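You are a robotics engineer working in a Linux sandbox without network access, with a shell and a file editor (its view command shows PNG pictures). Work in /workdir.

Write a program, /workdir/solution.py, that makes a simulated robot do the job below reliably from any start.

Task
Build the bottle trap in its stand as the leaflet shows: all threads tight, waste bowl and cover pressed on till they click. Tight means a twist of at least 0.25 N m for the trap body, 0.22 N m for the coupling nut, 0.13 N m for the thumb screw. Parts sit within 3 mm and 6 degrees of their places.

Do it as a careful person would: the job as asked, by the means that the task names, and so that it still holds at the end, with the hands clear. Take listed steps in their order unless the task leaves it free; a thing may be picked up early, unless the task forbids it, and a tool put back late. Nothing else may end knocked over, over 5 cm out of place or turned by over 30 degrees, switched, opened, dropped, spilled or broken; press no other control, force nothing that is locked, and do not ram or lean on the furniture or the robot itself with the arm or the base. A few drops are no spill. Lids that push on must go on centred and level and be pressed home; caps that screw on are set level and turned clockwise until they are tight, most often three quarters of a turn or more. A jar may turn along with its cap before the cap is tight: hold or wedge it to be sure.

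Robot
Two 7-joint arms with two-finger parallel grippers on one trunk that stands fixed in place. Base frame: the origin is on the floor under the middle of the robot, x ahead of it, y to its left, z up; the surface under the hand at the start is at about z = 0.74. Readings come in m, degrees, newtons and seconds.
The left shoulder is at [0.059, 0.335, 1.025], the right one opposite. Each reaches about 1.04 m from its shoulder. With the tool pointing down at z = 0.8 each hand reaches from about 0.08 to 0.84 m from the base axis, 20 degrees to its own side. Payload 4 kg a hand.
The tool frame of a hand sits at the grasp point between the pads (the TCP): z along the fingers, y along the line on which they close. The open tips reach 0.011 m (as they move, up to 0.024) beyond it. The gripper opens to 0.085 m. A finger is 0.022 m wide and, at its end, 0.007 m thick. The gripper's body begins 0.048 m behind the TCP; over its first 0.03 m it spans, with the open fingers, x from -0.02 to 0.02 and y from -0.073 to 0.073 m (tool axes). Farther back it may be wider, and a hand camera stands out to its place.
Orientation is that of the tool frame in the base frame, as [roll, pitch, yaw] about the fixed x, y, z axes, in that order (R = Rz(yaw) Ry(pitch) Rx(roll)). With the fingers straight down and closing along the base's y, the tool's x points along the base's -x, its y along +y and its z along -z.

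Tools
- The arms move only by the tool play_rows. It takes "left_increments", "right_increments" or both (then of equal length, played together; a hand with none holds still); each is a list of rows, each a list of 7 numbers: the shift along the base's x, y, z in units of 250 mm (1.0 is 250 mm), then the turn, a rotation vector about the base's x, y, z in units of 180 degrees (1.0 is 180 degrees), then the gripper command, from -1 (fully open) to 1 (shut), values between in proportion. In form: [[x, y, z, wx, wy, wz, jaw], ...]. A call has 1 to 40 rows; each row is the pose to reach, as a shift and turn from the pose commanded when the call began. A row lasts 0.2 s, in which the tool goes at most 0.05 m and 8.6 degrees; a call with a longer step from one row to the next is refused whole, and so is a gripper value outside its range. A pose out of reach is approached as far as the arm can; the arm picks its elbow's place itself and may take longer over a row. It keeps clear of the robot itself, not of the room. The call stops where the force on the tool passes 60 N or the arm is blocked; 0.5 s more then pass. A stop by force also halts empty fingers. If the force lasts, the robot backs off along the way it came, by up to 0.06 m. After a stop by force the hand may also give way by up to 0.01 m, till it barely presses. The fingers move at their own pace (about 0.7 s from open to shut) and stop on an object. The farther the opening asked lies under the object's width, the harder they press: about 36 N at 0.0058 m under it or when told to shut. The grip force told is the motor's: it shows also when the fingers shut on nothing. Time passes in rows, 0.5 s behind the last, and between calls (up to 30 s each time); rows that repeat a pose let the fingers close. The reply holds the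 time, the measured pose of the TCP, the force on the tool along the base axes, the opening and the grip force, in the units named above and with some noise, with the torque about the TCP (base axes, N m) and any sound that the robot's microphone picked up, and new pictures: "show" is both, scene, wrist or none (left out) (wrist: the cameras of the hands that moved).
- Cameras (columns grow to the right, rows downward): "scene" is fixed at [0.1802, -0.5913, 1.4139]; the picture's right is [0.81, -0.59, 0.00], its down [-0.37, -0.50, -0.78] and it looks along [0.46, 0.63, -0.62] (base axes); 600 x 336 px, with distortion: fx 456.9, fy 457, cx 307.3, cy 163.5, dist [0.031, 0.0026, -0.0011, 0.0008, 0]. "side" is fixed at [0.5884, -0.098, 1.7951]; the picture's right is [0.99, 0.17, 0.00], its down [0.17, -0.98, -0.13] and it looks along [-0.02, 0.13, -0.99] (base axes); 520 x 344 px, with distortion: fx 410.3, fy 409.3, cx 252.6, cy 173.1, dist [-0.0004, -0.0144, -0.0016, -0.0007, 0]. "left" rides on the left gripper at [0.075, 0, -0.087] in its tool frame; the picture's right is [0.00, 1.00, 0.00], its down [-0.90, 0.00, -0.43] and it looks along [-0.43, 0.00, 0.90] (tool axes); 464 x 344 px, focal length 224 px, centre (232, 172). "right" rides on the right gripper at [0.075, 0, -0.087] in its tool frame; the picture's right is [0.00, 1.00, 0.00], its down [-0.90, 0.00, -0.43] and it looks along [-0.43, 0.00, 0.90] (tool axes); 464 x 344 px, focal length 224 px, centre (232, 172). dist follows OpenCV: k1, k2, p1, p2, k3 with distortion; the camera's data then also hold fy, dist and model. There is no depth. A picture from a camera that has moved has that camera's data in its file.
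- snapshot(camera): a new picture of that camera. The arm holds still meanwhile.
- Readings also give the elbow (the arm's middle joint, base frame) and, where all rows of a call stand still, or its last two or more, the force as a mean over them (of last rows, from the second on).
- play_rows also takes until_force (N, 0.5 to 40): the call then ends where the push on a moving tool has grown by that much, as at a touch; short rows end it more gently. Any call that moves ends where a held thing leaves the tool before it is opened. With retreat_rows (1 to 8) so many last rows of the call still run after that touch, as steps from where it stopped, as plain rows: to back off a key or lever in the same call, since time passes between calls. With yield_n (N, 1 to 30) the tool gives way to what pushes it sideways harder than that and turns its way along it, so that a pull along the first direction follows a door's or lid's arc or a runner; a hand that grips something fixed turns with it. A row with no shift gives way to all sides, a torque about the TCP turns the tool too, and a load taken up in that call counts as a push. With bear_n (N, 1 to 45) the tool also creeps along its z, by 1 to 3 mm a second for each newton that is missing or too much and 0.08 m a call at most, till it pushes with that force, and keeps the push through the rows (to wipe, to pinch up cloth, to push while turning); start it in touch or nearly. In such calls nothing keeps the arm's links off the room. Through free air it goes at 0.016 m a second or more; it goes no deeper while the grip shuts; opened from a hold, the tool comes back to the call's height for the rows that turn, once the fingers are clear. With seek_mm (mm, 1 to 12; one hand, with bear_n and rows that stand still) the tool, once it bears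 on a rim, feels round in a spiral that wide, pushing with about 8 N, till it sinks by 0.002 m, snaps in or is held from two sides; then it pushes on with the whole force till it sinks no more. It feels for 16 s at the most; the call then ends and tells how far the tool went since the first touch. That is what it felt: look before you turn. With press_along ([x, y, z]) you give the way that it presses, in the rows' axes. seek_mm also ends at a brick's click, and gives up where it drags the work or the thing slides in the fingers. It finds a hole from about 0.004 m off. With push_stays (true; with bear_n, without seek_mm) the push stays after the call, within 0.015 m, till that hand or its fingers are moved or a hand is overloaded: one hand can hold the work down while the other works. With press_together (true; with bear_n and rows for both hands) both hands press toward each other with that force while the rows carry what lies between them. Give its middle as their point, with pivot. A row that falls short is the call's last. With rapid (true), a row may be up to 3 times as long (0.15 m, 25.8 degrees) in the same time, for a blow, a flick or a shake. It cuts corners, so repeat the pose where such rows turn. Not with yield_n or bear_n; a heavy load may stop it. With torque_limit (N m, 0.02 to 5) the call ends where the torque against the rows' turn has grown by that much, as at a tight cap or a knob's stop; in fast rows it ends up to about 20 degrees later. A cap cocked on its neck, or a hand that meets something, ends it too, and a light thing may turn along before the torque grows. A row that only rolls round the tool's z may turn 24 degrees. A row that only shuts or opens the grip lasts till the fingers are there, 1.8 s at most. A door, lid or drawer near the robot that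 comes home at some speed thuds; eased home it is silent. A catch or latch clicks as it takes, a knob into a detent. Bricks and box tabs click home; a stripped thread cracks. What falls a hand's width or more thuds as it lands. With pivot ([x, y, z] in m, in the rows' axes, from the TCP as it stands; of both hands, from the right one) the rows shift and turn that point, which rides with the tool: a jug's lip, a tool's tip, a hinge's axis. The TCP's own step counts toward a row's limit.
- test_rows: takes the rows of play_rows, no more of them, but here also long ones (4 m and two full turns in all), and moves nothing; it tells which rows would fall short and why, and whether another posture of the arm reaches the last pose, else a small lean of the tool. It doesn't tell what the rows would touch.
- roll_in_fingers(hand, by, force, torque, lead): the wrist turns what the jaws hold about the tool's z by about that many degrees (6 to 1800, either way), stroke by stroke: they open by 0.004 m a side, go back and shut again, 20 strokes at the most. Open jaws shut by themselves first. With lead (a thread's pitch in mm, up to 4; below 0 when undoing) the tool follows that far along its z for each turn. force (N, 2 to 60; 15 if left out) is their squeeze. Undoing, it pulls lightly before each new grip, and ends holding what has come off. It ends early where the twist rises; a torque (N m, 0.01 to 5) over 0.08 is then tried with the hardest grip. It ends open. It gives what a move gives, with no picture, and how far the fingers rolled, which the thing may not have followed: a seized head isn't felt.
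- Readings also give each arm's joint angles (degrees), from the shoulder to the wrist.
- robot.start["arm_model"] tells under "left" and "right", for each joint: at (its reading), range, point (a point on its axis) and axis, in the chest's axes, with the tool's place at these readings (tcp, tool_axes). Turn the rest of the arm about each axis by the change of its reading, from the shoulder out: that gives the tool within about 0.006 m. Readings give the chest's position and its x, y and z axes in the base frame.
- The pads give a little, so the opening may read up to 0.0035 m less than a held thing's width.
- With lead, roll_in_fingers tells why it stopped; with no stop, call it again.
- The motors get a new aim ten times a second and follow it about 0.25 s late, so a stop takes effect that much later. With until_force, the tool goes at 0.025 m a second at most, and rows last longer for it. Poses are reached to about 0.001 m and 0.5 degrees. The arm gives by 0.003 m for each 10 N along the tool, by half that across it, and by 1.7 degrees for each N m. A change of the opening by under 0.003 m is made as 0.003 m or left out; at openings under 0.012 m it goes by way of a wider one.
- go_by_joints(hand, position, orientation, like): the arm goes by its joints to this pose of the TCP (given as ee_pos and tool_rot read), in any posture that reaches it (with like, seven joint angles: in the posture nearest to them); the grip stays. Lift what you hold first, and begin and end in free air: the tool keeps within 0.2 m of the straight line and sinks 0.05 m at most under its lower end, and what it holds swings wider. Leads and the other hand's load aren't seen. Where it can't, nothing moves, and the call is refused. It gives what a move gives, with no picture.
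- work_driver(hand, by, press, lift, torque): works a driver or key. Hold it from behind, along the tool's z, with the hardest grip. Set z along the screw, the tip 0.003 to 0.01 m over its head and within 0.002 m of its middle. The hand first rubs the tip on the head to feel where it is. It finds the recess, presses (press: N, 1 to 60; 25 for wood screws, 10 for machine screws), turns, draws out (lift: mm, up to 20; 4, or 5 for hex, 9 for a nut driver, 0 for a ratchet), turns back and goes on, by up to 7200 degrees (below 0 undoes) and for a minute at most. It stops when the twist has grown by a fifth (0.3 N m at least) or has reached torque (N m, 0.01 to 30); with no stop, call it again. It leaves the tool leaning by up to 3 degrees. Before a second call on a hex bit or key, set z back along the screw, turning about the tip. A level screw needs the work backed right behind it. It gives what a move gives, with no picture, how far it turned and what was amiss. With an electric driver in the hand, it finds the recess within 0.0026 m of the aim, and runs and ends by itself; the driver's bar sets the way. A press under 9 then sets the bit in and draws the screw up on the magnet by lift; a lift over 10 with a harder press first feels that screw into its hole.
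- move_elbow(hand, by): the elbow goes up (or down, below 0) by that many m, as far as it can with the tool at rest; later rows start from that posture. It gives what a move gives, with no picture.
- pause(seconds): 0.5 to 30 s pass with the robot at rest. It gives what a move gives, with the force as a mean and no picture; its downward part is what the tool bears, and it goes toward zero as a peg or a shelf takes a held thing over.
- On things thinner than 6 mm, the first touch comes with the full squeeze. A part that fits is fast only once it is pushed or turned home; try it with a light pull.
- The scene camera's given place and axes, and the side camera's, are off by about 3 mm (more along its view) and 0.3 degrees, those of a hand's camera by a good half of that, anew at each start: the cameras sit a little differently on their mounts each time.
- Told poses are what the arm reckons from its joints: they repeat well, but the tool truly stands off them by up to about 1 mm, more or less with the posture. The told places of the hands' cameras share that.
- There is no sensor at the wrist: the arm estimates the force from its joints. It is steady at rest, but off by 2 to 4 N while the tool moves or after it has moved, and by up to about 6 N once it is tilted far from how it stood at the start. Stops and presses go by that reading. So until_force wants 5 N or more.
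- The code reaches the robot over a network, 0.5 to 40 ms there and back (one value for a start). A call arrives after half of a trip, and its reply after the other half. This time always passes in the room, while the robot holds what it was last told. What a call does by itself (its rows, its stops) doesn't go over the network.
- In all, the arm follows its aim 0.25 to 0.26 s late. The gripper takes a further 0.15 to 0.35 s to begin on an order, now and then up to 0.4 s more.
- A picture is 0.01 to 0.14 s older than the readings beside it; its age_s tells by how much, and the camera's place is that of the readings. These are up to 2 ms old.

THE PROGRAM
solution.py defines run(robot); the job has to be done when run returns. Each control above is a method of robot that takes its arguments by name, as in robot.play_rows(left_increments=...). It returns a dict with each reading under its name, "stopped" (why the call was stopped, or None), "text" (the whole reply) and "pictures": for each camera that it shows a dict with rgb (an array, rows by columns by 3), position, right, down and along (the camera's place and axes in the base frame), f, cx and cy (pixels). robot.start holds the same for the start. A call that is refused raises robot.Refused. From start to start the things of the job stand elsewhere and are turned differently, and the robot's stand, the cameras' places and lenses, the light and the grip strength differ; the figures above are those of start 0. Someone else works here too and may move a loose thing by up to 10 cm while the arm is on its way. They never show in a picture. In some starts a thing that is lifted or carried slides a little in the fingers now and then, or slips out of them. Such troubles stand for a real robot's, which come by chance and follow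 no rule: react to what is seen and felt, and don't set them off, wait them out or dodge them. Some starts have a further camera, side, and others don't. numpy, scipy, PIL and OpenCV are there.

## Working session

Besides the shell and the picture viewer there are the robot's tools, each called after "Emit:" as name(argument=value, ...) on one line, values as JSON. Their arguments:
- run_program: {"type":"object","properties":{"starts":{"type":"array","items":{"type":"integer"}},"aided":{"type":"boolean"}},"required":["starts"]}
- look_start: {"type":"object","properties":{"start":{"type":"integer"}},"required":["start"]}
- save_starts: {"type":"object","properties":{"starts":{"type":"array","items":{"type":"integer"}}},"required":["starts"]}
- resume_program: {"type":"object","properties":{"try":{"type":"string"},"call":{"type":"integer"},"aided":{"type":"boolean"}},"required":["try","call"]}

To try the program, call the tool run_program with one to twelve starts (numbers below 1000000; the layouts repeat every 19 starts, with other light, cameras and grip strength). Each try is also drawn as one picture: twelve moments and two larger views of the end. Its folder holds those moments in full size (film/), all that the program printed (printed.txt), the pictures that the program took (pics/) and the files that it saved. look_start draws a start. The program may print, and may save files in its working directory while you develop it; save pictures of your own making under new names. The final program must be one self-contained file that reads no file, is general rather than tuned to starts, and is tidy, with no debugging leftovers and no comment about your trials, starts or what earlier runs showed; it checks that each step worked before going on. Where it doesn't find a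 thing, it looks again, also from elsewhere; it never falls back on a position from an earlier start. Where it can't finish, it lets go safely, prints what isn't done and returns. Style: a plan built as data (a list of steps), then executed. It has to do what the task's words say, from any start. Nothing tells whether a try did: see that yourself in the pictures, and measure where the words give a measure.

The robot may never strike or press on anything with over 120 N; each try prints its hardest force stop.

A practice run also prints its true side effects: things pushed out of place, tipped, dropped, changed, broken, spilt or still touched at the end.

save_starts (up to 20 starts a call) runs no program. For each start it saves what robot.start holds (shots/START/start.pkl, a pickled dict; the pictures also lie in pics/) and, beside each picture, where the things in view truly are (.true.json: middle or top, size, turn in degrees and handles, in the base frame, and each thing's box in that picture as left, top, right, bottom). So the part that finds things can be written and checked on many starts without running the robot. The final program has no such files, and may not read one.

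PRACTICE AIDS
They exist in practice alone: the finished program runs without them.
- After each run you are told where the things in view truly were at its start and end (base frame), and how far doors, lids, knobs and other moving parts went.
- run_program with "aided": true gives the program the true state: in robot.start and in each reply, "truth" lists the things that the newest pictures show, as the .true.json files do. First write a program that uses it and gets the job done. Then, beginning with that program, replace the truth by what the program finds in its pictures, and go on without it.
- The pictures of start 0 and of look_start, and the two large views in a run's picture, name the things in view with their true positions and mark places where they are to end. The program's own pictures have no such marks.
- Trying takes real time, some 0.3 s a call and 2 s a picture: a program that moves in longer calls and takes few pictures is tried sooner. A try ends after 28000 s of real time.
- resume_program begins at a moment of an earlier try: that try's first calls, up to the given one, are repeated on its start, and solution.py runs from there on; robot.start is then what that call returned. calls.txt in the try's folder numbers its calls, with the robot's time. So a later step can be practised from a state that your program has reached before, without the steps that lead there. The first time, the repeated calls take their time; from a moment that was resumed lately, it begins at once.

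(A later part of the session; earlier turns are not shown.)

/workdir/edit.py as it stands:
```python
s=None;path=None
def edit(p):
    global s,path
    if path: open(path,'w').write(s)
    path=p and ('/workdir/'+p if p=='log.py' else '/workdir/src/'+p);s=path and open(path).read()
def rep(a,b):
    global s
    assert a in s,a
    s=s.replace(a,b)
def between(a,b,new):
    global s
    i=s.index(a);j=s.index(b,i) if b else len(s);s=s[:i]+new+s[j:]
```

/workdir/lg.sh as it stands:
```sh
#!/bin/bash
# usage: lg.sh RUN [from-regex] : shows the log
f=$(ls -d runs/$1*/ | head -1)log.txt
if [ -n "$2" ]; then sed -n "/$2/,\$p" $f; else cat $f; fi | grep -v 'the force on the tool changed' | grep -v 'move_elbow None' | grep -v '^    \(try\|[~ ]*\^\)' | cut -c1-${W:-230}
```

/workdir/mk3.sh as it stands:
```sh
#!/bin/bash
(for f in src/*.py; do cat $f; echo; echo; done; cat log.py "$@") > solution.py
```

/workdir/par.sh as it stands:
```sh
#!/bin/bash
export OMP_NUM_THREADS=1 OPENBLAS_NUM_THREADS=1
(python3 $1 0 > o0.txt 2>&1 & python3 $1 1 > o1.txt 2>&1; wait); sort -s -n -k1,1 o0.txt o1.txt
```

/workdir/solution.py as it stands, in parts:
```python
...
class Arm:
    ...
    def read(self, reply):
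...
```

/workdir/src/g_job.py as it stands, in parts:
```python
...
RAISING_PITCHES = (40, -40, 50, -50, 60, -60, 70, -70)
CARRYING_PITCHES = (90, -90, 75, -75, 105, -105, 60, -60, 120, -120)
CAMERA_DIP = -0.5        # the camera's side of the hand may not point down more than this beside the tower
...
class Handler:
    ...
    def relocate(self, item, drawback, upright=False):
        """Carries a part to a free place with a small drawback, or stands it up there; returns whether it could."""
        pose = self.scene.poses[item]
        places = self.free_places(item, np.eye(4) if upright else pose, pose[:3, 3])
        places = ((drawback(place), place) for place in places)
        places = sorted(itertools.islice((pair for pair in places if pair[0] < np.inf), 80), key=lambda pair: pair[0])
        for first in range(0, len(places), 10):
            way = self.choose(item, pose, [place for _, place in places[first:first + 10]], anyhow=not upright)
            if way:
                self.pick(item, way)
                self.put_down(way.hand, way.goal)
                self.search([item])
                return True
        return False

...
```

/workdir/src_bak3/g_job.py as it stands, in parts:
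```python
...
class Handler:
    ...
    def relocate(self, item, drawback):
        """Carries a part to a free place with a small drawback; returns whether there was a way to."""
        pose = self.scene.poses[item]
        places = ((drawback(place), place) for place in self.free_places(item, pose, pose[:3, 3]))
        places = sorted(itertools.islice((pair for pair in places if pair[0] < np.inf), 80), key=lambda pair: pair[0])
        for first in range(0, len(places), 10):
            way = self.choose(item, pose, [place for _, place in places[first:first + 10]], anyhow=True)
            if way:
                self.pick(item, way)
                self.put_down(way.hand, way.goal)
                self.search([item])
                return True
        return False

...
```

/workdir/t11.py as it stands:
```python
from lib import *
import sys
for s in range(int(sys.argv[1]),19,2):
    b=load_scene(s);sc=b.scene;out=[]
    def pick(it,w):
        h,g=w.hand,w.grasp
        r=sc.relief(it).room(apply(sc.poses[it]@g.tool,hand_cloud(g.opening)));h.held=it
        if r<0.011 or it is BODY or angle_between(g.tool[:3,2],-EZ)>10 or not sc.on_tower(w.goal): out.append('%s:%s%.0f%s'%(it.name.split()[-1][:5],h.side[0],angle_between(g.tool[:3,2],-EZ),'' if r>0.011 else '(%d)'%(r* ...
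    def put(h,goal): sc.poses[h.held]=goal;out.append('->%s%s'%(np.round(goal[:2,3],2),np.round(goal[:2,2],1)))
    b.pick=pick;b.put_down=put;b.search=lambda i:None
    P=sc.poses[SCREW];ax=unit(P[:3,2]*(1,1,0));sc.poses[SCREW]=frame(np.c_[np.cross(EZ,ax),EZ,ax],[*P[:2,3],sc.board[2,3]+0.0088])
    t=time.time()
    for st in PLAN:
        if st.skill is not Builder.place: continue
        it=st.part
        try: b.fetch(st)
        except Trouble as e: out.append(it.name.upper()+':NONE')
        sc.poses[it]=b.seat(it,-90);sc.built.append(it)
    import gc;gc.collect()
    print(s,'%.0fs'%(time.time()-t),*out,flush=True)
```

```bash
cd /workdir && python3 - <<'E'
from edit import *
edit('g_job.py')
rep("CARRYING_PITCHES = (90, -90, 75, -75, 105, -105, 60, -60, 120, -120)","CARRYING_PITCHES = (90, -90, 75, -75, 105, -105, 60, -60, 120, -120, 45, -45)")
rep("anyhow=not upright)","anyhow=True)")
edit(None)
E
time ./par.sh t11.py
```

```text
0 6s body:l0 screw:r90 ->[ 0.55 -0.26][-0.5 -0.9] screw:r40
1 5s body:l0 screw:r50
2 24s body:l105 ->[0.44 0.18][-0. -1.] body:l75 ->[0.44 0.19][0. 0.] body:l0 screw:l40
3 30s body:l90 ->[0.55 0.06][-1.  0.] body:r75 ->[ 0.52 -0.  ][0. 0.] body:r0 screw:l90 ->[ 0.5  -0.14][-0.6  0.8] screw:l40
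4 15s body:l90 ->[0.66 0.26][0. 0.] body:l3 screw:r105 ->[ 0.67 -0.3 ][-0.8 -0.6] screw:r40
5 15s body:l60 ->[ 0.5  -0.16][0. 0.] body:r0 screw:r50
6 12s body:l75(4) ->[0.61 0.31][0. 0.] body:l0 screw:r40
7 4s body:l0 screw:r70(4)
8 39s seal:l0 ->[0.56 0.02][-0. -0.] body:l75(8) ->[0.64 0.03][0. 0.] body:r0 nut:l18 screw:r70(8)
9 6s body:l0 screw:r105 ->[ 0.53 -0.3 ][-0.4 -0.9] screw:r40
10 12s body:l90 ->[0.63 0.33][0. 0.] body:l0 screw:r40
11 29s body:l90 ->[0.57 0.13][-0.9 -0.4] body:r75 ->[0.5  0.08][0. 0.] body:r0 ring:l6(8) screw:r50(4)
12 4s body:l0 screw:r50
13 24s body:l90 ->[0.49 0.15][-1.  -0.3] body:r45 ->[0.45 0.13][0. 0.] body:l0 screw:r70(8)
14 28s body:l90 ->[0.48 0.18][-0.2 -1. ] body:r75 ->[0.45 0.16][0. 0.] body:l0 strai:r13 screw:r90(8) ->[ 0.47 -0.32][-0.4  0.9] screw:r40
15 14s body:l75(8) ->[0.61 0.21][0. 0.] body:l0 screw:r90 ->[ 0.5  -0.24][-0.2 -1. ] screw:r40
16 11s body:l75 ->[0.53 0.33][0. 0.] body:l0 screw:r40
17 12s body:l75 ->[0.55 0.26][0. 0.] body:l0 screw:r50
18 26s body:l90 ->[0.5  0.08][-1.   0.1] body:r75 ->[0.45 0.06][0. 0.] body:r0 screw:l40
real	2m56.406s
user	5m11.615s
sys	0m1.902s
```

```bash
cd /workdir && ./mk3.sh && python3 -c "import ast;ast.parse(open('solution.py').read())"
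```

```text
(no output)
```

Emit:
run_program(starts=[1,2,4,10], aided=true)

```text
start 1: the program ran to its end; ended at 2346 s after 1801 calls; force stops 0; side effects: none; picture: runs/048_start1/film.png
truly, at the start (base frame, m): trap cup middle [0.459, -0.011, 0.785], turned -23.0 degrees; hair sieve middle [0.491, 0.117, 0.78], turned 179.0 degrees; cup seal middle [0.641, 0.131, 0.765], turned -90.0 degrees; dip pipe middle [0.547, 0.255, 0.819], turned 146.0 degrees; pipe washer middle [0.461, 0.221, 0.766], turned -90.0 degrees; slip ring middle [0.461, 0.306, 0.765], turned -90.0 degrees; waste gasket middle [0.551, -0.129, 0.765], turned -90.0 degrees; fibre washer middle [0.641, -0.129, 0.765], turned -90.0 degrees; waste strainer middle [0.487, -0.256, 0.765], turned -54.0 degrees; trap body middle [0.641, 0.241, 0.794], turned 90.0 degrees; coupling nut middle [0.641, 0.339, 0.77], turned 60.0 degrees; waste bowl middle [0.461, -0.129, 0.78], turned -90.0 degrees; thumb screw middle [0.662, -0.206, 0.765], turned 86.0 degrees; waste cover middle [0.632, -0.294, 0.765], turned -53.0 degrees; trap stand middle [0.586, 0.001, 0.773], turned -90.0 degrees; trap parts board middle [0.546, 0.001, 0.759], turned -90.0 degrees
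truly, at the end (base frame, m): trap cup middle [0.718, 0.082, 0.789], turned -67.0 degrees; hair sieve middle [0.706, 0.075, 0.792], turned 141.0 degrees; cup seal middle [0.707, 0.075, 0.793], turned -65.0 degrees; dip pipe middle [0.649, 0.039, 0.808], turned 124.0 degrees; pipe washer middle [0.637, 0.031, 0.812], turned -82.0 degrees; slip ring middle [0.632, 0.028, 0.813], turned -60.0 degrees; waste gasket middle [0.514, -0.017, 0.786], turned -11.0 degrees; fibre washer middle [0.494, -0.023, 0.771], turned 13.0 degrees; waste strainer middle [0.496, -0.023, 0.777], turned -80.0 degrees; trap body middle [0.681, 0.038, 0.792], turned -65.0 degrees; coupling nut middle [0.639, 0.032, 0.812], turned -16.0 degrees; waste bowl middle [0.592, 0.003, 0.825], turned -67.0 degrees; waste cover middle [0.632, -0.294, 0.765], turned -53.0 degrees; brown mailer left front ear middle [0.42, -0.561, 0.741], turned to -0.0 degrees (shut 90.0, open 0.0); brown mailer left inner wall middle [0.509, -0.483, 0.741], turned to 0.0 degrees (shut 90.0, open 0.0); brown mailer left wall top middle [0.509, -0.517, 0.741], turned to 0.0 degrees (shut 90.0, open 0.0)
truly, parts that move: brown mailer left inner wall turns from 90 (shut) to 0 (open) degrees: 0 at the start, 0 to 0 on the way, 0 at the end; brown mailer left front ear turns from 90 (shut) to 0 (open) degrees: -0 at the start, -0 to -0 on the way, -0 at the end; brown mailer left wall top turns from 90 (shut) to 0 (open) degrees: 0 at the start, 0 to 0 on the way, 0 at the end
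Stopped: the waste bowl is not where it was. Not done: screw the thumb screw, place the waste cover, press the waste cover

start 2: the program ran to its end; ended at 5341 s after 2834 calls; force stops 0; side effects: none; picture: runs/048_start2/film.png
truly, at the start (base frame, m): trap cup middle [0.461, 0.181, 0.785], turned -90.0 degrees; hair sieve middle [0.551, 0.181, 0.78], turned -90.0 degrees; cup seal middle [0.641, 0.181, 0.765], turned -90.0 degrees; dip pipe middle [0.623, 0.267, 0.819], turned -53.0 degrees; pipe washer middle [0.461, 0.271, 0.766], turned -90.0 degrees; slip ring middle [0.461, 0.356, 0.765], turned -90.0 degrees; waste gasket middle [0.551, -0.079, 0.765], turned -90.0 degrees; fibre washer middle [0.641, -0.079, 0.765], turned -90.0 degrees; waste strainer middle [0.456, -0.228, 0.765], turned 28.0 degrees; trap body middle [0.637, 0.352, 0.781], turned -2.0 degrees; coupling nut middle [0.543, 0.391, 0.77], turned -122.0 degrees; waste bowl middle [0.461, -0.079, 0.78], turned -90.0 degrees; thumb screw middle [0.477, 0.039, 0.765], turned 21.0 degrees; waste cover middle [0.667, -0.196, 0.765], turned 148.0 degrees; trap stand middle [0.586, 0.051, 0.773], turned -90.0 degrees; trap parts board middle [0.546, 0.051, 0.759], turned -90.0 degrees
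truly, at the end (base frame, m): trap cup middle [0.586, 0.051, 0.805], turned -89.0 degrees; hair sieve middle [0.571, 0.232, 0.78], turned -90.0 degrees; cup seal middle [0.602, -0.165, 0.758], turned -64.0 degrees; dip pipe middle [0.437, 0.138, 0.819], turned -81.0 degrees; pipe washer middle [0.465, 0.08, 0.759], turned -176.0 degrees; slip ring middle [0.436, 0.0, 0.758], turned 89.0 degrees; waste gasket middle [0.551, -0.079, 0.765], turned -90.0 degrees; fibre washer middle [0.641, -0.079, 0.765], turned -90.0 degrees; waste strainer middle [0.456, -0.228, 0.765], turned 28.0 degrees; trap body middle [0.634, 0.353, 0.781], turned -9.0 degrees; coupling nut middle [0.491, -0.164, 0.77], turned 148.0 degrees; waste bowl middle [0.461, -0.079, 0.78], turned -90.0 degrees; thumb screw middle [0.476, 0.041, 0.765], turned 107.0 degrees; waste cover middle [0.667, -0.196, 0.765], turned 148.0 degrees; brown mailer left front ear middle [0.42, -0.511, 0.741], turned to -0.0 degrees (shut 90.0, open 0.0); brown mailer left inner wall middle [0.509, -0.433, 0.741], turned to 0.0 degrees (shut 90.0, open 0.0)
truly, parts that move: brown mailer left front ear turns from 90 (shut) to 0 (open) degrees: -0 at the start, -0 to -0 on the way, -0 at the end; brown mailer left inner wall turns from 90 (shut) to 0 (open) degrees: 0 at the start, 0 to 0 on the way, 0 at the end
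Stopped: no hand can get at the hair sieve. Not done: place the hair sieve, place the cup seal, place the trap body, screw the trap body, place the dip pipe, place the pipe washer, place the slip ring, place the coupling nut, screw the coupling nut, place the waste bowl, press the waste bowl, place the waste gasket, place the fibre washer, place the waste strainer, place the thumb screw, screw the thumb screw, place the waste cover, press the waste cover

start 4: the program ran to its end; ended at 2382 s after 1685 calls; force stops 0; side effects: none; picture: runs/048_start4/film.png
truly, at the start (base frame, m): trap cup middle [0.511, 0.081, 0.785], turned -90.0 degrees; hair sieve middle [0.601, 0.081, 0.78], turned -90.0 degrees; cup seal middle [0.691, 0.081, 0.765], turned -90.0 degrees; dip pipe middle [0.601, 0.171, 0.819], turned -90.0 degrees; pipe washer middle [0.511, 0.171, 0.766], turned -90.0 degrees; slip ring middle [0.511, 0.256, 0.765], turned -90.0 degrees; waste gasket middle [0.601, -0.179, 0.765], turned -90.0 degrees; fibre washer middle [0.691, -0.179, 0.765], turned -90.0 degrees; waste strainer middle [0.68, -0.364, 0.765], turned 157.0 degrees; trap body middle [0.693, 0.241, 0.781], turned 77.0 degrees; coupling nut middle [0.595, 0.3, 0.77], turned -111.0 degrees; waste bowl middle [0.704, -0.263, 0.78], turned -169.0 degrees; thumb screw middle [0.64, -0.25, 0.765], turned 5.0 degrees; waste cover middle [0.51, -0.073, 0.765], turned 152.0 degrees; trap stand middle [0.636, -0.049, 0.773], turned -90.0 degrees; trap parts board middle [0.596, -0.049, 0.759], turned -90.0 degrees
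truly, at the end (base frame, m): trap cup middle [0.637, -0.048, 0.805], turned -92.0 degrees; hair sieve middle [0.636, -0.049, 0.819], turned -77.0 degrees; cup seal middle [0.636, -0.048, 0.818], turned -79.0 degrees; dip pipe middle [0.637, -0.048, 0.888], turned -103.0 degrees; pipe washer middle [0.638, -0.048, 0.903], turned -92.0 degrees; slip ring middle [0.637, -0.048, 0.909], turned -67.0 degrees; waste gasket middle [0.637, -0.049, 0.976], turned -106.0 degrees; fibre washer middle [0.638, -0.048, 0.981], turned -136.0 degrees; waste strainer middle [0.638, -0.049, 0.976], turned -176.0 degrees; trap body middle [0.638, -0.068, 0.859], turned -88.0 degrees; coupling nut middle [0.637, -0.048, 0.901], turned -157.0 degrees; waste bowl middle [0.637, -0.048, 0.958], turned -139.0 degrees; thumb screw middle [0.637, -0.051, 0.983], turned -130.0 degrees; waste cover middle [0.51, -0.073, 0.765], turned 152.0 degrees; brown mailer left front ear middle [0.47, -0.611, 0.741], turned to -0.0 degrees (shut 90.0, open 0.0); brown mailer left inner wall middle [0.559, -0.533, 0.741], turned to 0.0 degrees (shut 90.0, open 0.0)
truly, parts that move: brown mailer left inner wall turns from 90 (shut) to 0 (open) degrees: 0 at the start, 0 to 0 on the way, 0 at the end; brown mailer left front ear turns from 90 (shut) to 0 (open) degrees: -0 at the start, -0 to -0 on the way, -0 at the end; brown mailer left wall top turns from 90 (shut) to 0 (open) degrees: 0 at the start, 0 to 0 on the way, 0 at the end
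Stopped: the stand is not where it was. Not done: screw the thumb screw, place the waste cover, press the waste cover

start 10: the program ran to its end; ended at 2358 s after 1687 calls; force stops 0; side effects: none; picture: runs/048_start10/film.png
truly, at the start (base frame, m): trap cup middle [0.517, 0.127, 0.785], turned -2.0 degrees; hair sieve middle [0.601, 0.181, 0.78], turned -90.0 degrees; cup seal middle [0.691, 0.181, 0.765], turned -90.0 degrees; dip pipe middle [0.601, 0.271, 0.819], turned -90.0 degrees; pipe washer middle [0.511, 0.271, 0.766], turned -90.0 degrees; slip ring middle [0.511, 0.356, 0.765], turned -90.0 degrees; waste gasket middle [0.601, -0.079, 0.765], turned -90.0 degrees; fibre washer middle [0.691, -0.079, 0.765], turned -90.0 degrees; waste strainer middle [0.505, -0.223, 0.765], turned 92.0 degrees; trap body middle [0.715, 0.309, 0.781], turned 63.0 degrees; coupling nut middle [0.577, 0.384, 0.77], turned 5.0 degrees; waste bowl middle [0.511, -0.079, 0.78], turned -90.0 degrees; thumb screw middle [0.606, -0.271, 0.765], turned 38.0 degrees; waste cover middle [0.723, -0.255, 0.765], turned 38.0 degrees; trap parts board middle [0.596, 0.051, 0.759], turned -90.0 degrees; trap stand middle [0.636, 0.051, 0.773], turned -90.0 degrees
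truly, at the end (base frame, m): trap cup middle [0.635, 0.05, 0.805], turned -93.0 degrees; hair sieve middle [0.635, 0.05, 0.819], turned -77.0 degrees; cup seal middle [0.635, 0.05, 0.818], turned -74.0 degrees; dip pipe middle [0.636, 0.05, 0.888], turned -110.0 degrees; pipe washer middle [0.636, 0.05, 0.903], turned -124.0 degrees; waste gasket middle [0.626, 0.057, 0.979], turned -104.0 degrees; fibre washer middle [0.691, -0.079, 0.765], turned -90.0 degrees; waste strainer middle [0.505, -0.223, 0.765], turned 92.0 degrees; trap body middle [0.637, 0.03, 0.859], turned -87.0 degrees; coupling nut middle [0.635, 0.05, 0.901], turned -36.0 degrees; waste bowl middle [0.636, 0.05, 0.958], turned -75.0 degrees; thumb screw middle [0.608, -0.269, 0.765], turned 63.0 degrees; waste cover middle [0.723, -0.255, 0.765], turned 38.0 degrees; brown mailer left front ear middle [0.47, -0.511, 0.741], turned to -0.0 degrees (shut 90.0, open 0.0); brown mailer left inner wall middle [0.559, -0.433, 0.741], turned to 0.0 degrees (shut 90.0, open 0.0); brown mailer left wall top middle [0.559, -0.467, 0.741], turned to 0.0 degrees (shut 90.0, open 0.0)
truly, parts that move: brown mailer left front ear turns from 90 (shut) to 0 (open) degrees: -0 at the start, -0 to -0 on the way, -0 at the end; brown mailer left inner wall turns from 90 (shut) to 0 (open) degrees: 0 at the start, 0 to 0 on the way, 0 at the end; brown mailer left wall top turns from 90 (shut) to 0 (open) degrees: 0 at the start, 0 to 0 on the way, 0 at the end
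Stopped: not to be seen: waste gasket. Not done: place the waste gasket, place the fibre washer, place the waste strainer, place the thumb screw, screw the thumb screw, place the waste cover, press the waste cover
```

```bash
cd /workdir; W=420 ./lg.sh 048_start1 'place ==== thumb screw' | head -50 | cut -c1-420
```

```text
1471 1791.3  place ==== thumb screw
1471 1791.3    pick thumb screw right pitch 50 w 18 cost 3.8 posture [ 0.57 55.08 55.87] -> [   0.45   33.48 -103.34]
1476 1800.2      confirm: 0.56/0.68 [ 666.  -186.   764.9] yaw 169.2 tilt 90.0 TRUE [ 660. -206.] yaw 169.0 tilt 90 z [0.754, 0.776]
1479 1803.0      confirm: 0.69/0.68 [ 663.8 -184.7  765.1] yaw 168.9 tilt 90.0 TRUE [ 660. -206.] yaw 169.0 tilt 90 z [0.754, 0.776]
1495 1815.8      grip: r [ 654.1 -232.1  784. ] F[-2.4  0.8 -1.5] T[ 0.   -0.43 -0.43] w 18.1 g 35
1501 1826.4    check_held: in hand [-18.    0.2  56.8] axis [ 32.29   0.11 -47.34] | [564.6 -37.4 995.5] yaw -30.3 tilt 16.2 TRUE [558. -47.] yaw -104.0 tilt 1 z [0.998, 1.041]
1501 1826.4    find_tower: shown 0.00 stand 0.74 yaw -0.2/-90.0 | waste strainer 0.72 [585.5  -1.8 966.9] yaw 14.9 tilt 0.0 TRUE [586.   1.] yaw -39.0 tilt 0 z [0.967, 0.986]
1511 1837.7    feel: True r [ 576.3  -16.4 1020.6] F[-1.7  0.5 -1.4] T[ 0.03 -0.33 -0.47] w 17.6 g 35 goal [ 576.6  -16.4 1016.8] foot 963.5
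1511 1837.7    let_go  part [584.9  -1.7 963.5] yaw -30.2 tilt 0.3
1515 1840.8    inspect: True 0.37 [585.5  -2.  964.2] yaw -30.2 tilt 0.2 vs [585.5  -1.8 963.7] TRUE [585.   1.] yaw -98.0 tilt 57 z [0.963, 1.004]
1515 1840.8  screw ==== thumb screw
1520 1851.7    find_tower: shown 0.00 stand 0.74 yaw -0.2/-90.0 | waste bowl 0.32 [587.8  -0.6 933.6] yaw -0.2 tilt 0.0 TRUE [587.   1.] yaw -91.0 tilt 0 z [0.934, 0.982]
1533 1868.9    find_tower: shown 0.57 stand 0.50 yaw -0.2/-90.0 | thumb screw 0.21 [583.5  -3.8 963.7] yaw -30.2 tilt 0.0 TRUE [584.  -1.] yaw -98.0 tilt 57 z [0.963, 1.004]
1550 1883.8        ! play_rows stopped in row 1 (right hand): the held thing left the tool; the commanded pose is now the measured one
1550 1883.8  recover #### Trouble('the fingers missed the thumb screw')
1558 1894.6    ! play_rows None heard: thud, thud
1559 1898.4    ! play_rows None heard: thud
1560 1901.1  screw ==== thumb screw
1564 1908.5  recover #### TowerMoved('the waste bowl is not where it was')
1582 1939.6  screw ==== thumb screw
1587 1952.2  recover #### TowerMoved('the waste bowl is not where it was')
1604 1981.2  screw ==== thumb screw
1610 1994.6  recover #### TowerMoved('the waste bowl is not where it was')
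1629 2025.7  screw ==== thumb screw
1634 2038.2  recover #### TowerMoved('the waste bowl is not where it was')
1651 2067.5  screw ==== thumb screw
1657 2080.6  recover #### TowerMoved('the waste bowl is not where it was')
1675 2111.9  screw ==== thumb screw
1680 2124.6  recover #### TowerMoved('the waste bowl is not where it was')
1697 2153.2  screw ==== thumb screw
1703 2167.2  recover #### TowerMoved('the waste bowl is not where it was')
1721 2196.5  screw ==== thumb screw
1726 2208.5  recover #### TowerMoved('the waste bowl is not where it was')
1744 2236.9  screw ==== thumb screw
1750 2250.1  recover #### TowerMoved('the waste bowl is not where it was')
1768 2280.6  screw ==== thumb screw
1773 2293.2  recover #### TowerMoved('the waste bowl is not where it was')
1791 2322.5  screw ==== thumb screw
1801 2345.9  settle [0.6 0.6 0.4 0.3 0.3 0.7 0.4 0.3 0.8 0.6 0.3 0.7 0.7 0.3 1.1 0.2 0.3 0.1 0.8 0.4 0.4 0.5 0.4 0.2 0.6 0.  0.3 1.2 0.3 0.3 0.5 0.6 1.3 0.9 0.5 0.3 0.2 0.5 0.7 0.9 0.3 0.6 0.2 0.3 0.3 0.9 0.4 0.6 0.3 0.4 0.3 0.8 1.6 0.4
 0.3 0.6 0.1 0.9 0.6 0.3 0.4 1.1 0.3 0.2 0.5 0.3 0.5 0.3 0.5 0.4 0.9 0.7 0.7 0.5 0.7 0.5 0.5 0.3 0.2 0.2 0.8 0.3 0.3 0.4 0.3 0.7 0.3 0.7 0.7 0.5 0.3 0.3 0.3 0.6 0.3 0.8 0.2 1.  1.1 0.6 0.1 0.6 0.2 0.3 0.8 0.2 0.3 0.9
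 0.3 0.4 0.7 0.4 0.5 0.5 1.1 0.3 0.5 0.8]
```

```bash
cd /workdir && W=260 ./lg.sh 048_start4 'place ==== thumb screw' | head -64
```

```text
1006 1277.9  place ==== thumb screw
1006 1277.9    relocate ('thumb screw', {})
1006 1277.9      pick thumb screw right pitch 105 w 18 cost 4.8 posture [ 0.65 71.82 47.52] -> [  0.68  81.91 -29.28]
1010 1285.3        confirm: 0.63/0.69 [ 656.2 -265.7  764.9] yaw 38.3 tilt 90.0 TRUE [ 643. -248.] yaw 38.0 tilt 90 z [0.754, 0.776]
1013 1288.1        confirm: 0.58/0.69 [ 655.8 -265.5  765. ] yaw 37.2 tilt 90.0 TRUE [ 643. -248.] yaw 38.0 tilt 90 z [0.754, 0.776]
1026 1299.0        grip: r [ 655.3 -265.8  784.7] F[-2.  -0.1  1.8] T[-0.01 -0.06  0.22] w 18.0 g 37
1031 1306.6      check_held: in hand [ 4.8 -0.2 19. ] axis [-55.24   0.17  15.22] | [ 668.1 -305.4 1017.1] yaw 127.7 tilt 93.5 TRUE [ 652. -318.] yaw 137.0 tilt 94 z [1.003, 1.029]
1033 1311.5      feel: True r [ 667.9 -305.2  784.5] F[-1.1  0.6  0.1] T[0.09 0.03 0.21] w 18.0 g 37 goal [ 668.1 -305.1  780.4] foot 764.9
1033 1311.5      let_go  part [ 667.5 -305.3  764.9] yaw 127.9 tilt 89.9
1035 1313.5      search ['thumb screw']
1049 1334.5      search: [('thumb screw', '[ 667.3 -303.7  765. ] yaw 129.1 tilt 90.0', 'TRUE [ 651. -318.] yaw 128.0 tilt 90 z [0.753, 0.777]')]
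1049 1334.5    pick thumb screw right pitch 40 w 18 cost 3.0 posture [ 0.42 43.88 19.49] -> [  0.5   28.7  -56.43]
1053 1343.3      confirm: 0.45/0.69 [ 667.3 -303.7  765. ] yaw 129.1 tilt 90.0 TRUE [ 651. -318.] yaw 128.0 tilt 90 z [0.753, 0.777]
1056 1346.1      confirm: 0.57/0.69 [ 669.7 -302.8  765. ] yaw 127.4 tilt 90.0 TRUE [ 651. -318.] yaw 128.0 tilt 90 z [0.753, 0.777]
1072 1358.8      grip: r [ 630.  -333.4  782.4] F[ 1.5 -2.4  4.2] T[0.06 0.73 0.5 ] w 18.0 g 37
1079 1372.4    check_held: in hand [-14.5   0.   52.2] axis [ 29.29  -0.05 -49.25] | [600.8 -84.2 998.4] yaw -45.2 tilt 8.9 TRUE [598. -88.] yaw -111.0 tilt 0 z [1.001, 1.044]
1079 1372.4    find_tower: shown 0.22 stand 0.77 yaw -0.1/-90.0 | waste strainer 0.68 [636.5 -48.6 966.8] yaw 30.0 tilt 0.0 TRUE [637. -48.] yaw -173.0 tilt 0 z [0.967, 0.986]
1088 1382.4    feel: True r [ 626.5  -58.6 1019. ] F[-0.3 -1.7  1. ] T[0.17 0.46 0.18] w 18.0 g 37 goal [ 626.4  -58.6 1011.9] foot 966.8
1093 1386.1    check_held: in hand [-14.2   0.2  52.2] axis [ 29.29  -0.05 -49.25] | [597.1 -87.3 997.5] yaw -45.1 tilt 0.4 TRUE [596. -88.] yaw -111.0 tilt 10 z [0.998, 1.045]
1093 1386.1    find_tower: shown 0.33 stand 0.69 yaw -0.1/-90.0 | waste strainer 0.70 [635.9 -49.3 966.8] yaw 30.0 tilt 0.0 TRUE [637. -48.] yaw -173.0 tilt 0 z [0.967, 0.986]
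1099 1394.0    feel: True r [ 625.7  -59.  1019.3] F[ 0.1 -0.1  3.6] T[0.05 0.47 0.19] w 18.0 g 37 goal [ 625.5  -59.4 1011.7] foot 967.2
1104 1397.7    check_held: in hand [-13.7   0.2  52.2] axis [ 29.3   -0.05 -49.24] | [596.1 -88.3 997.4] yaw -45.1 tilt 0.5 TRUE [595. -89.] yaw -110.0 tilt 10 z [0.998, 1.044]
1104 1397.7    find_tower: shown 0.33 stand 0.66 yaw -0.1/-90.0 | waste strainer 0.70 [636.1 -49.1 966.9] yaw 30.0 tilt 0.0 TRUE [637. -48.] yaw -173.0 tilt 0 z [0.967, 0.986]
1114 1408.4    feel: True r [ 626.4  -60.2 1019.1] F[ 1.  -2.2  2.9] T[0.27 0.55 0.23] w 18.0 g 37 goal [ 626.1  -60.2 1011.5] foot 967.2
1118 1414.6    feel: True r [ 625.4  -58.4 1019.2] F[2.4 0.6 2.4] T[0.21 0.54 0.37] w 18.0 g 37 goal [ 624.7  -58.8 1011.5] foot 967.3
1127 1424.3    feel: True r [ 625.8  -58.6 1019. ] F[ 0.6 -1.2  2.5] T[0.18 0.38 0.28] w 18.0 g 37 goal [ 626.1  -58.8 1011.5] foot 967.2
1136 1433.8    feel: True r [ 624.8  -59.7 1019.2] F[ 1.4 -1.7  5. ] T[0.02 0.72 0.37] w 18.0 g 37 goal [ 624.7  -60.2 1011.5] foot 967.4
1137 1434.9  recover #### Trouble('the thumb screw does not go in')
1139 1436.9    put_away thumb screw
1143 1443.8      check_held: in hand [-12.8   0.2  52.2] axis [ 29.31  -0.05 -49.24] | [ 670.3 -299.3 1032.6] yaw 67.1 tilt 90.0 TRUE [ 649. -290.] yaw 86.0 tilt 99 z [1.02, 1.05]
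1145 1448.0      feel: True r [ 623.4 -279.7  787.1] F[0.8 0.9 3.2] T[ 0.06  0.66 -0.12] w 18.0 g 37 goal [ 622.8 -279.5  776.5] foot 770.8
1145 1448.0      let_go  part [ 670.9 -299.1  770.8] yaw 67.6 tilt 89.4
1150 1458.6  place ==== thumb screw
1150 1458.6    pick thumb screw right pitch 50 w 18 cost 5.3 posture [  0.41  28.1  -27.64] -> [ 0.47 32.16 99.97]
1155 1468.8      confirm: 0.57/0.69 [ 670.4 -299.2  764.9] yaw 67.4 tilt 90.0 TRUE [ 648. -289.] yaw 69.0 tilt 90 z [0.752, 0.777]
1159 1476.0      confirm: 0.67/0.69 [ 670.4 -298.   765. ] yaw 69.4 tilt 90.1 TRUE [ 648. -289.] yaw 69.0 tilt 90 z [0.752, 0.777]
1175 1488.8      grip: r [ 625.7 -281.7  783.8] F[1.  0.9 1.8] T[-0.08  0.4   0.07] w 17.6 g 37
1183 1505.0    check_held: in hand [-21.1  -0.2  61.8] axis [ 32.11   0.37 -47.46] | [595.8 -49.8 989.6] yaw -89.6 tilt 15.9 TRUE [581. -49.] yaw -147.0 tilt 1 z [1.0, 1.043]
1183 1505.0    find_tower: shown 0.12 stand 0.66 yaw -0.1/-90.0 | waste strainer 0.71 [636.  -48.8 966.8] yaw 30.0 tilt 0.0 TRUE [637. -48.] yaw -173.0 tilt 0 z [0.967, 0.986]
1193 1515.6    feel: False r [ 619.2  -48.8 1022.6] F[ 0.1 -0.2  2.2] T[0.1  0.65 0.18] w 17.6 g 37 goal [ 618.8  -48.5 1022.6] foot 959.6
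1193 1515.6    let_go  part [636.3 -49.1 959.6] yaw -90.0 tilt 0.1
1197 1518.4    inspect: False 0.36 [636.3 -48.8 963.5] yaw -90.0 tilt 0.3 vs [636.  -48.8 963.6] TRUE [637. -48.] yaw -129.0 tilt 57 z [0.961, 1.005]
1209 1535.3    examine: True 0.37/0.69 [636.  -48.8 963.6] yaw -90.0 tilt 0.0 TRUE [637. -48.] yaw -129.0 tilt 57 z [0.961, 1.005]
1209 1535.3  screw ==== thumb screw
1214 1548.7    find_tower: shown 0.00 stand 0.66 yaw -0.1/-90.0 | waste bowl 0.30 [636.  -45.6 933.6] yaw -0.1 tilt 0.0 TRUE [638. -48.] yaw -138.0 tilt 0 z [0.934, 0.982]
1226 1563.7  recover #### TowerMoved('the stand is not where it was')
1247 1599.5  screw ==== thumb screw
1252 1611.2    find_tower: shown 0.00 stand 0.53 yaw -0.3/-90.0 | waste bowl 0.30 [636.4 -46.2 933.8] yaw -0.3 tilt 0.0 TRUE [638. -48.] yaw -138.0 tilt 0 z [0.934, 0.982]
1265 1636.2  recover #### TowerMoved('the stand is not where it was')
1286 1672.2  screw ==== thumb screw
1291 1685.1    find_tower: shown 0.00 stand 0.53 yaw -0.3/-90.0 | waste bowl 0.32 [636.4 -46.  933.7] yaw -0.3 tilt 0.0 TRUE [638. -48.] yaw -138.0 tilt 0 z [0.934, 0.982]
1304 1709.5  recover #### TowerMoved('the stand is not where it was')
1325 1744.6  screw ==== thumb screw
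1330 1756.5    find_tower: shown 0.00 stand 0.53 yaw -0.3/-90.0 | waste bowl 0.32 [636.2 -45.7 933.6] yaw -0.3 tilt 0.0 TRUE [638. -48.] yaw -138.0 tilt 0 z [0.934, 0.982]
1347 1783.7    find_tower: shown 0.55 stand 0.37 yaw -0.1/-90.0 | thumb screw 0.44 [637.4 -49.  963.6] yaw -90.1 tilt 0.0 TRUE [637. -48.] yaw -129.0 tilt 57 z [0.961, 1.005]
1363 1797.3  recover #### Trouble('the fingers missed the thumb screw')
1374 1816.4  screw ==== thumb screw
1378 1824.2    find_tower: shown 0.00 stand 0.37 yaw -0.1/-90.0 | waste bowl 0.32 [636.4 -46.3 933.7] yaw -0.1 tilt 0.0 TRUE [638. -48.] yaw -139.0 tilt 0 z [0.934, 0.982]
1390 1838.6  recover #### TowerMoved('the stand is not where it was')
1410 1872.3  screw ==== thumb screw
1415 1884.8    find_tower: shown 0.00 stand 0.53 yaw -0.3/-90.0 | waste bowl 0.31 [636.6 -46.4 933.7] yaw -0.3 tilt 0.0 TRUE [638. -48.] yaw -139.0 tilt 0 z [0.934, 0.982]
1431 1911.8  recover #### TowerMoved('the stand is not where it was')
1452 1949.1  screw ==== thumb screw
1457 1961.5    find_tower: shown 0.00 stand 0.52 yaw -0.3/-90.0 | waste bowl 0.30 [636.4 -46.3 933.7] yaw -0.3 tilt 0.0 TRUE [638. -48.] yaw -139.0 tilt 0 z [0.934, 0.982]
```

```bash
cd /workdir; ls; wc -l src/*.py; cat mk3.sh mk4.sh lg.sh; cat log.py
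```

```text
cs.py
cut.sh
dev.py
devlib.py
df1.py
df2.py
dimfit.py
e1.py
e10.py
e2.py
e3.py
e4.py
e5.py
e6.py
e7.py
e8.py
e9.py
ed1.py
edit.py
geo.py
gv.py
lg.sh
lib.py
log.py
mk.sh
mk2.sh
mk3.sh
mk4.sh
mont.py
o0.txt
o1.txt
par.sh
pics
runs
s1.py
shots
show.py
solution.py
src
src_bak1
src_bak2
src_bak3
start0
t1.py
t10.py
t11.py
t12.py
t2.py
t3.py
t4.py
t5.py
t6.py
t7.py
t8.py
t9.py
tab.py
u1.py
u10.py
u2.py
u3.py
u4.py
u5.py
u6.py
u7.py
u8.py
u9.py
v
vis0.py
x1.py
x2.py
x3.py
xs.py
  209 src/a_geom.py
   93 src/b_parts.py
   62 src/c_hand.py
  252 src/d_vision.py
  271 src/e_scene.py
  194 src/f_arm.py
  378 src/g_job.py
  323 src/h_build.py
   68 src/i_plan.py
 1850 total
#!/bin/bash
(for f in src/*.py; do cat $f; echo; echo; done; cat log.py "$@") > solution.py
#!/bin/bash
# usage: mk4.sh RUN CALL [script.py] : dev build that resumes at a step start
./mk3.sh $3
python3 - "$1" "$2" >> solution.py <<'P'
import sys,pickle,zlib,base64,glob
S=pickle.load(open(glob.glob(f'/workdir/runs/{sys.argv[1]}*/states.pkl')[0],'rb'))[int(sys.argv[2])]
print("import zlib,base64\nRESUME=pickle.loads(zlib.decompress(base64.b64decode(%r)))"%base64.b64encode(zlib.compress(pickle.dumps(S))))
P
#!/bin/bash
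# usage: lg.sh RUN [from-regex] : shows the log
f=$(ls -d runs/$1*/ | head -1)log.txt
if [ -n "$2" ]; then sed -n "/$2/,\$p" $f; else cat $f; fi | grep -v 'the force on the tool changed' | grep -v 'move_elbow None' | grep -v '^    \(try\|[~ ]*\^\)' | cut -c1-${W:-230}
# ---- dev logging
import pickle,time,traceback,sys
np.set_printoptions(suppress=True,precision=2,linewidth=220)
TRUTH={};LOG=open('log.txt','w');CLK=[0,0];VIEWS=[];DEPTH=[0]
def log(*a): print('%4d %6.1f'%(CLK[1],CLK[0]),'  '*DEPTH[0],*a,file=LOG,flush=True)
class Spy:
    def __init__(s,r):
        s._r=r;s.start=r.start;s.Refused=r.Refused
        for t in r.start.get('truth') or []: TRUTH[t['name']]=t
    def __getattr__(s,n):
        f=getattr(s._r,n)
        def g(**k):
            o=f(**k);CLK[1]+=1;CLK[0]=o.get('clock',CLK[0])
            for t in o.get('truth') or []: TRUTH[t['name']]=t
            ex=[l for l in o.get('text','').split('\n') if l.startswith('heard')]
            if o.get('stopped') or ex or n=='move_elbow': log('!',n,str(o.get('stopped'))[:110],*ex)
            return o
        return g
def mm(P): return np.round(P[:3,3]*1000,1)
def tstr(it):
    t=TRUTH.get({'stand':'trap stand'}.get(it.name,it.name))
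    if not t: return ''
    c=np.array(t['centre'])
    if it is BODY and t['tilt']<20: c=c-turn(EZ,t['yaw'])[:,0]*0.02
    return 'TRUE %s yaw %s tilt %s z %s'%(np.round(c[:2]*1000),t['yaw'],t['tilt'],t['foot_top_z'])
def pstr(P): return '%s yaw %.1f tilt %.1f'%(mm(P),heading(P[:3,0]),angle_between(P[:3,2],EZ))
def hstr(h): return '%s %s F%s T%s w %.1f g %.0f'%(h.side[0],mm(h.pose),h.force,h.torque,h.width*1000,h.squeeze)
def wrapm(cls,name,before=None,after=None):
    f=getattr(cls,name)
    def g(*a,**k):
        if before: log(name,before(*a,**k))
        DEPTH[0]+=1
        try: r=f(*a,**k)
        finally: DEPTH[0]-=1
        if after:
            m=after(r,*a,**k)
            if m: log(name+':',m)
        return r
    setattr(cls,name,g)
LAST={}
_track,_agree,_fit=track,agreement,fit
def track(item,*a,**k):
    r=_track(item,*a,**k);LAST[item.name]=r;return r
def agreement(item,*a,**k):
    r=_agree(item,*a,**k);LAST['score']=r;return r
def fit(*a,**k):
    r=_fit(*a,**k);LAST['fit']=r;return r
def _look(r,h):
    VIEWS.append(dict(side=h.side,call=CLK[1],rgb=np.uint8(h.robot._last['rgb']) if 0 else None,told=r.told,tool=r.tool,w=r.opening,mount=h.mount,tint=h.tint,f=r.focal,c=r.centre,truth=dict(TRUTH),
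      held=h.held and h.held.name,in_hand=h.in_hand,poses={i.name:p for i,p in BUILDER[0].scene.poses.items()} if BUILDER[0].scene else {},stand=BUILDER[0].scene and BUILDER[0].scene.stand,board=BUILDER[0].scene and BUILDER[0].scene.board))
    return ''
BUILDER=[None]
wrapm(Handler,'__init__',after=lambda r,s,rb:BUILDER.__setitem__(0,s))
wrapm(Arm,'look',after=_look)
wrapm(Handler,'survey',after=lambda r,s:'\n'+'\n'.join('      %-14s %.2f %s %s'%(i.name,s.scene.scores[i],pstr(p),tstr(i)) for i,p in s.scene.poses.items())+'\n stand '+pstr(s.scene.stand)+tstr(STAND))
wrapm(Handler,'feel_board',after=lambda r,s,h,v:'%s %.2f'%(h.side,h.correction[2]*1000))
wrapm(Handler,'search',before=lambda s,i:[x.name for x in i],after=lambda r,s,i:[(x.name,pstr(s.scene.poses[x]),tstr(x)) for x in i])
wrapm(Handler,'confirm',after=lambda r,s,v,i,**k:'%.2f/%.2f %s %s'%(LAST[i.name][0],s.scene.scores[i],pstr(s.scene.poses[i]),tstr(i)))
wrapm(Handler,'pick',before=lambda s,i,w:'%s %s pitch %.0f w %.0f cost %.1f posture %s -> %s'%(i.name,w.hand.side,angle_between(w.grasp.tool[:3,2],-EZ),w.grasp.width*1000,w.cost,np.array(w.hand.posture(s.scene.poses[i]@w.grasp.tool)),np.array(w.hand.posture(w.goal@w.grasp.tool))))
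wrapm(Handler,'check_held',before=None,after=lambda r,s,h,v:'in hand %s axis %s | %s %s'%(mm(h.in_hand),h.in_hand[:3,2]*57.3,pstr(v.tool@h.in_hand),tstr(h.held)))
wrapm(Handler,'let_go',before=lambda s,h,p=None:' part '+pstr(h.pose@h.in_hand))
wrapm(Arm,'settle',after=lambda r,h,g:SET.append((CLK[1],gap(h.pose,g)[0]*1000)));SET=[]
wrapm(Builder,'level_ring',before=lambda *a:'')
wrapm(Handler,'relocate',before=lambda s,i,*a,**k:(i.name,k))
wrapm(Arm,'feel',after=lambda r,h,g,*a,**k:(r or h.held) and '%s %s goal %s %s'%(r,hstr(h),mm(g),'foot %.1f'%((h.pose@h.in_hand)[2,3]*1000) if h.held else ''))
wrapm(Builder,'find_tower',after=lambda r,s,g,v=None,o=():v and 'shown %.2f stand %.2f yaw %.1f/%s | %s %.2f %s %s'%(v.shown(STAND,r,[*s.scene.others(),*o]),LAST.get('stand',[0])[0],heading(r[:3,0]),TRUTH.get('trap stand',{}).get('yaw'),g.name,_agree(g,LAST['fit'],[v],[*s.scene.others(g),*o])[0],pstr(LAST['fit']),tstr(g)))
wrapm(Builder,'inspect',after=lambda r,s,h,i:'%s %.2f %s vs %s %s'%(r,LAST['score'][0],pstr(LAST['fit']),mm(s.scene.poses[i]),tstr(i)))
wrapm(Builder,'stroke',after=lambda r,s,h,st:'twist %.2f left %.0f %s yaw %.1f'%(r,s.degrees_left(st),hstr(h),heading(h.pose[:3,0])))
wrapm(Builder,'examine',after=lambda r,s,h,st:'%s %.2f/%.2f %s %s'%(st.part in s.scene.built,LAST['score'][0],s.scene.scores[st.part],pstr(s.scene.poses[st.part]) if st.part in s.scene.poses else 'ABSENT',tstr(st.part)))
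wrapm(Builder,'recover',before=lambda s,st,t:'#### '+repr(t))
wrapm(Builder,'put_away',before=lambda s,h:h.held.name)
wrapm(Arm,'grip',after=lambda r,h,i,w:i not in BUILDER[0].scene.built and hstr(h))
STATES={}
def snap(b,st):
    sc=b.scene;nm=lambda d:{i.name:v for i,v in d.items()}
    STATES[CLK[1]]=dict(step=[i for i,s in enumerate(PLAN) if s is st][0],board=sc.board,stand=sc.stand,poses=nm(sc.poses),scores=nm(sc.scores),built=[i.name for i in sc.built],backdrop=np.float16(sc.backdrop),last=nm(b.last_seen),
        hands=[{k:getattr(h,k) for k in ('correction','mount','tint','aim','opening','clicked','held_width')} for h in b.hands],start={k:v for k,v in START[0].items() if k not in('pictures','truth','text')})
    return '==== '+st.part.name
def restore(b,S):
    BY={p.name:p for p in PARTS};nm=lambda d:{BY[i]:v for i,v in d.items()}
    sc=b.scene=Scene(S['board'],S['stand']);sc.poses,sc.scores,sc.built,sc.backdrop,b.last_seen=nm(S['poses']),nm(S['scores']),[BY[n] for n in S['built']],np.float64(S['backdrop']),nm(S['last'])
    for h,d in zip(b.hands,S['hands']): h.__dict__.update(d)
START=[None];RESUME=None
_follow=Arm.follow
def follow(h,poses):
    try: _follow(h,poses)
    except Trouble as e:
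        k=int(np.argmin([gap(h.pose,p)[0] for p in poses]))
        log('SHORT',hstr(h),'near',k,len(poses),mm(poses[k]),'gap',np.array(gap(h.pose,poses[k]))*(1000,1),'posture',np.array(h.posture(poses[k])),'last',mm(poses[-1]),np.array(h.posture(poses[-1])),'q',h.joints,'elbow',h.elbow,'z',h.pose[:3,2],[l for l in h.reply['text'].split('\n') if not l.startswith(('clock','left','right','chest','truth'))][:3]);raise
Arm.follow=follow
for n in ('place','press','screw'):
    old=getattr(Builder,n);wrapm(Builder,n,before=snap);getattr(Builder,n).__name__=n
    PLAN=[replace(st,skill=getattr(Builder,n)) if st.skill is old else st for st in PLAN]
_run=run
def run(robot):
    global PLAN
    try:
        if RESUME:
            o=robot.pause(seconds=0.5);robot.start.update({**RESUME['start'],**o});PLAN0=PLAN
            def survey(b): restore(b,RESUME);[h.rest() for h in b.hands]
            Handler.survey=survey;_snap=RESUME['step']
            for i in range(_snap): PLAN[i]=replace(PLAN[i],skill=lambda *a:None)
        START[0]=robot.start;_run(Spy(robot))
    except Exception as e:
        log(traceback.format_exc());print('EXC',repr(e))
    finally: log('settle',np.round([e for _,e in SET],1));pickle.dump(VIEWS,open('views.pkl','wb'));pickle.dump(STATES,open('states.pkl','wb'))
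```

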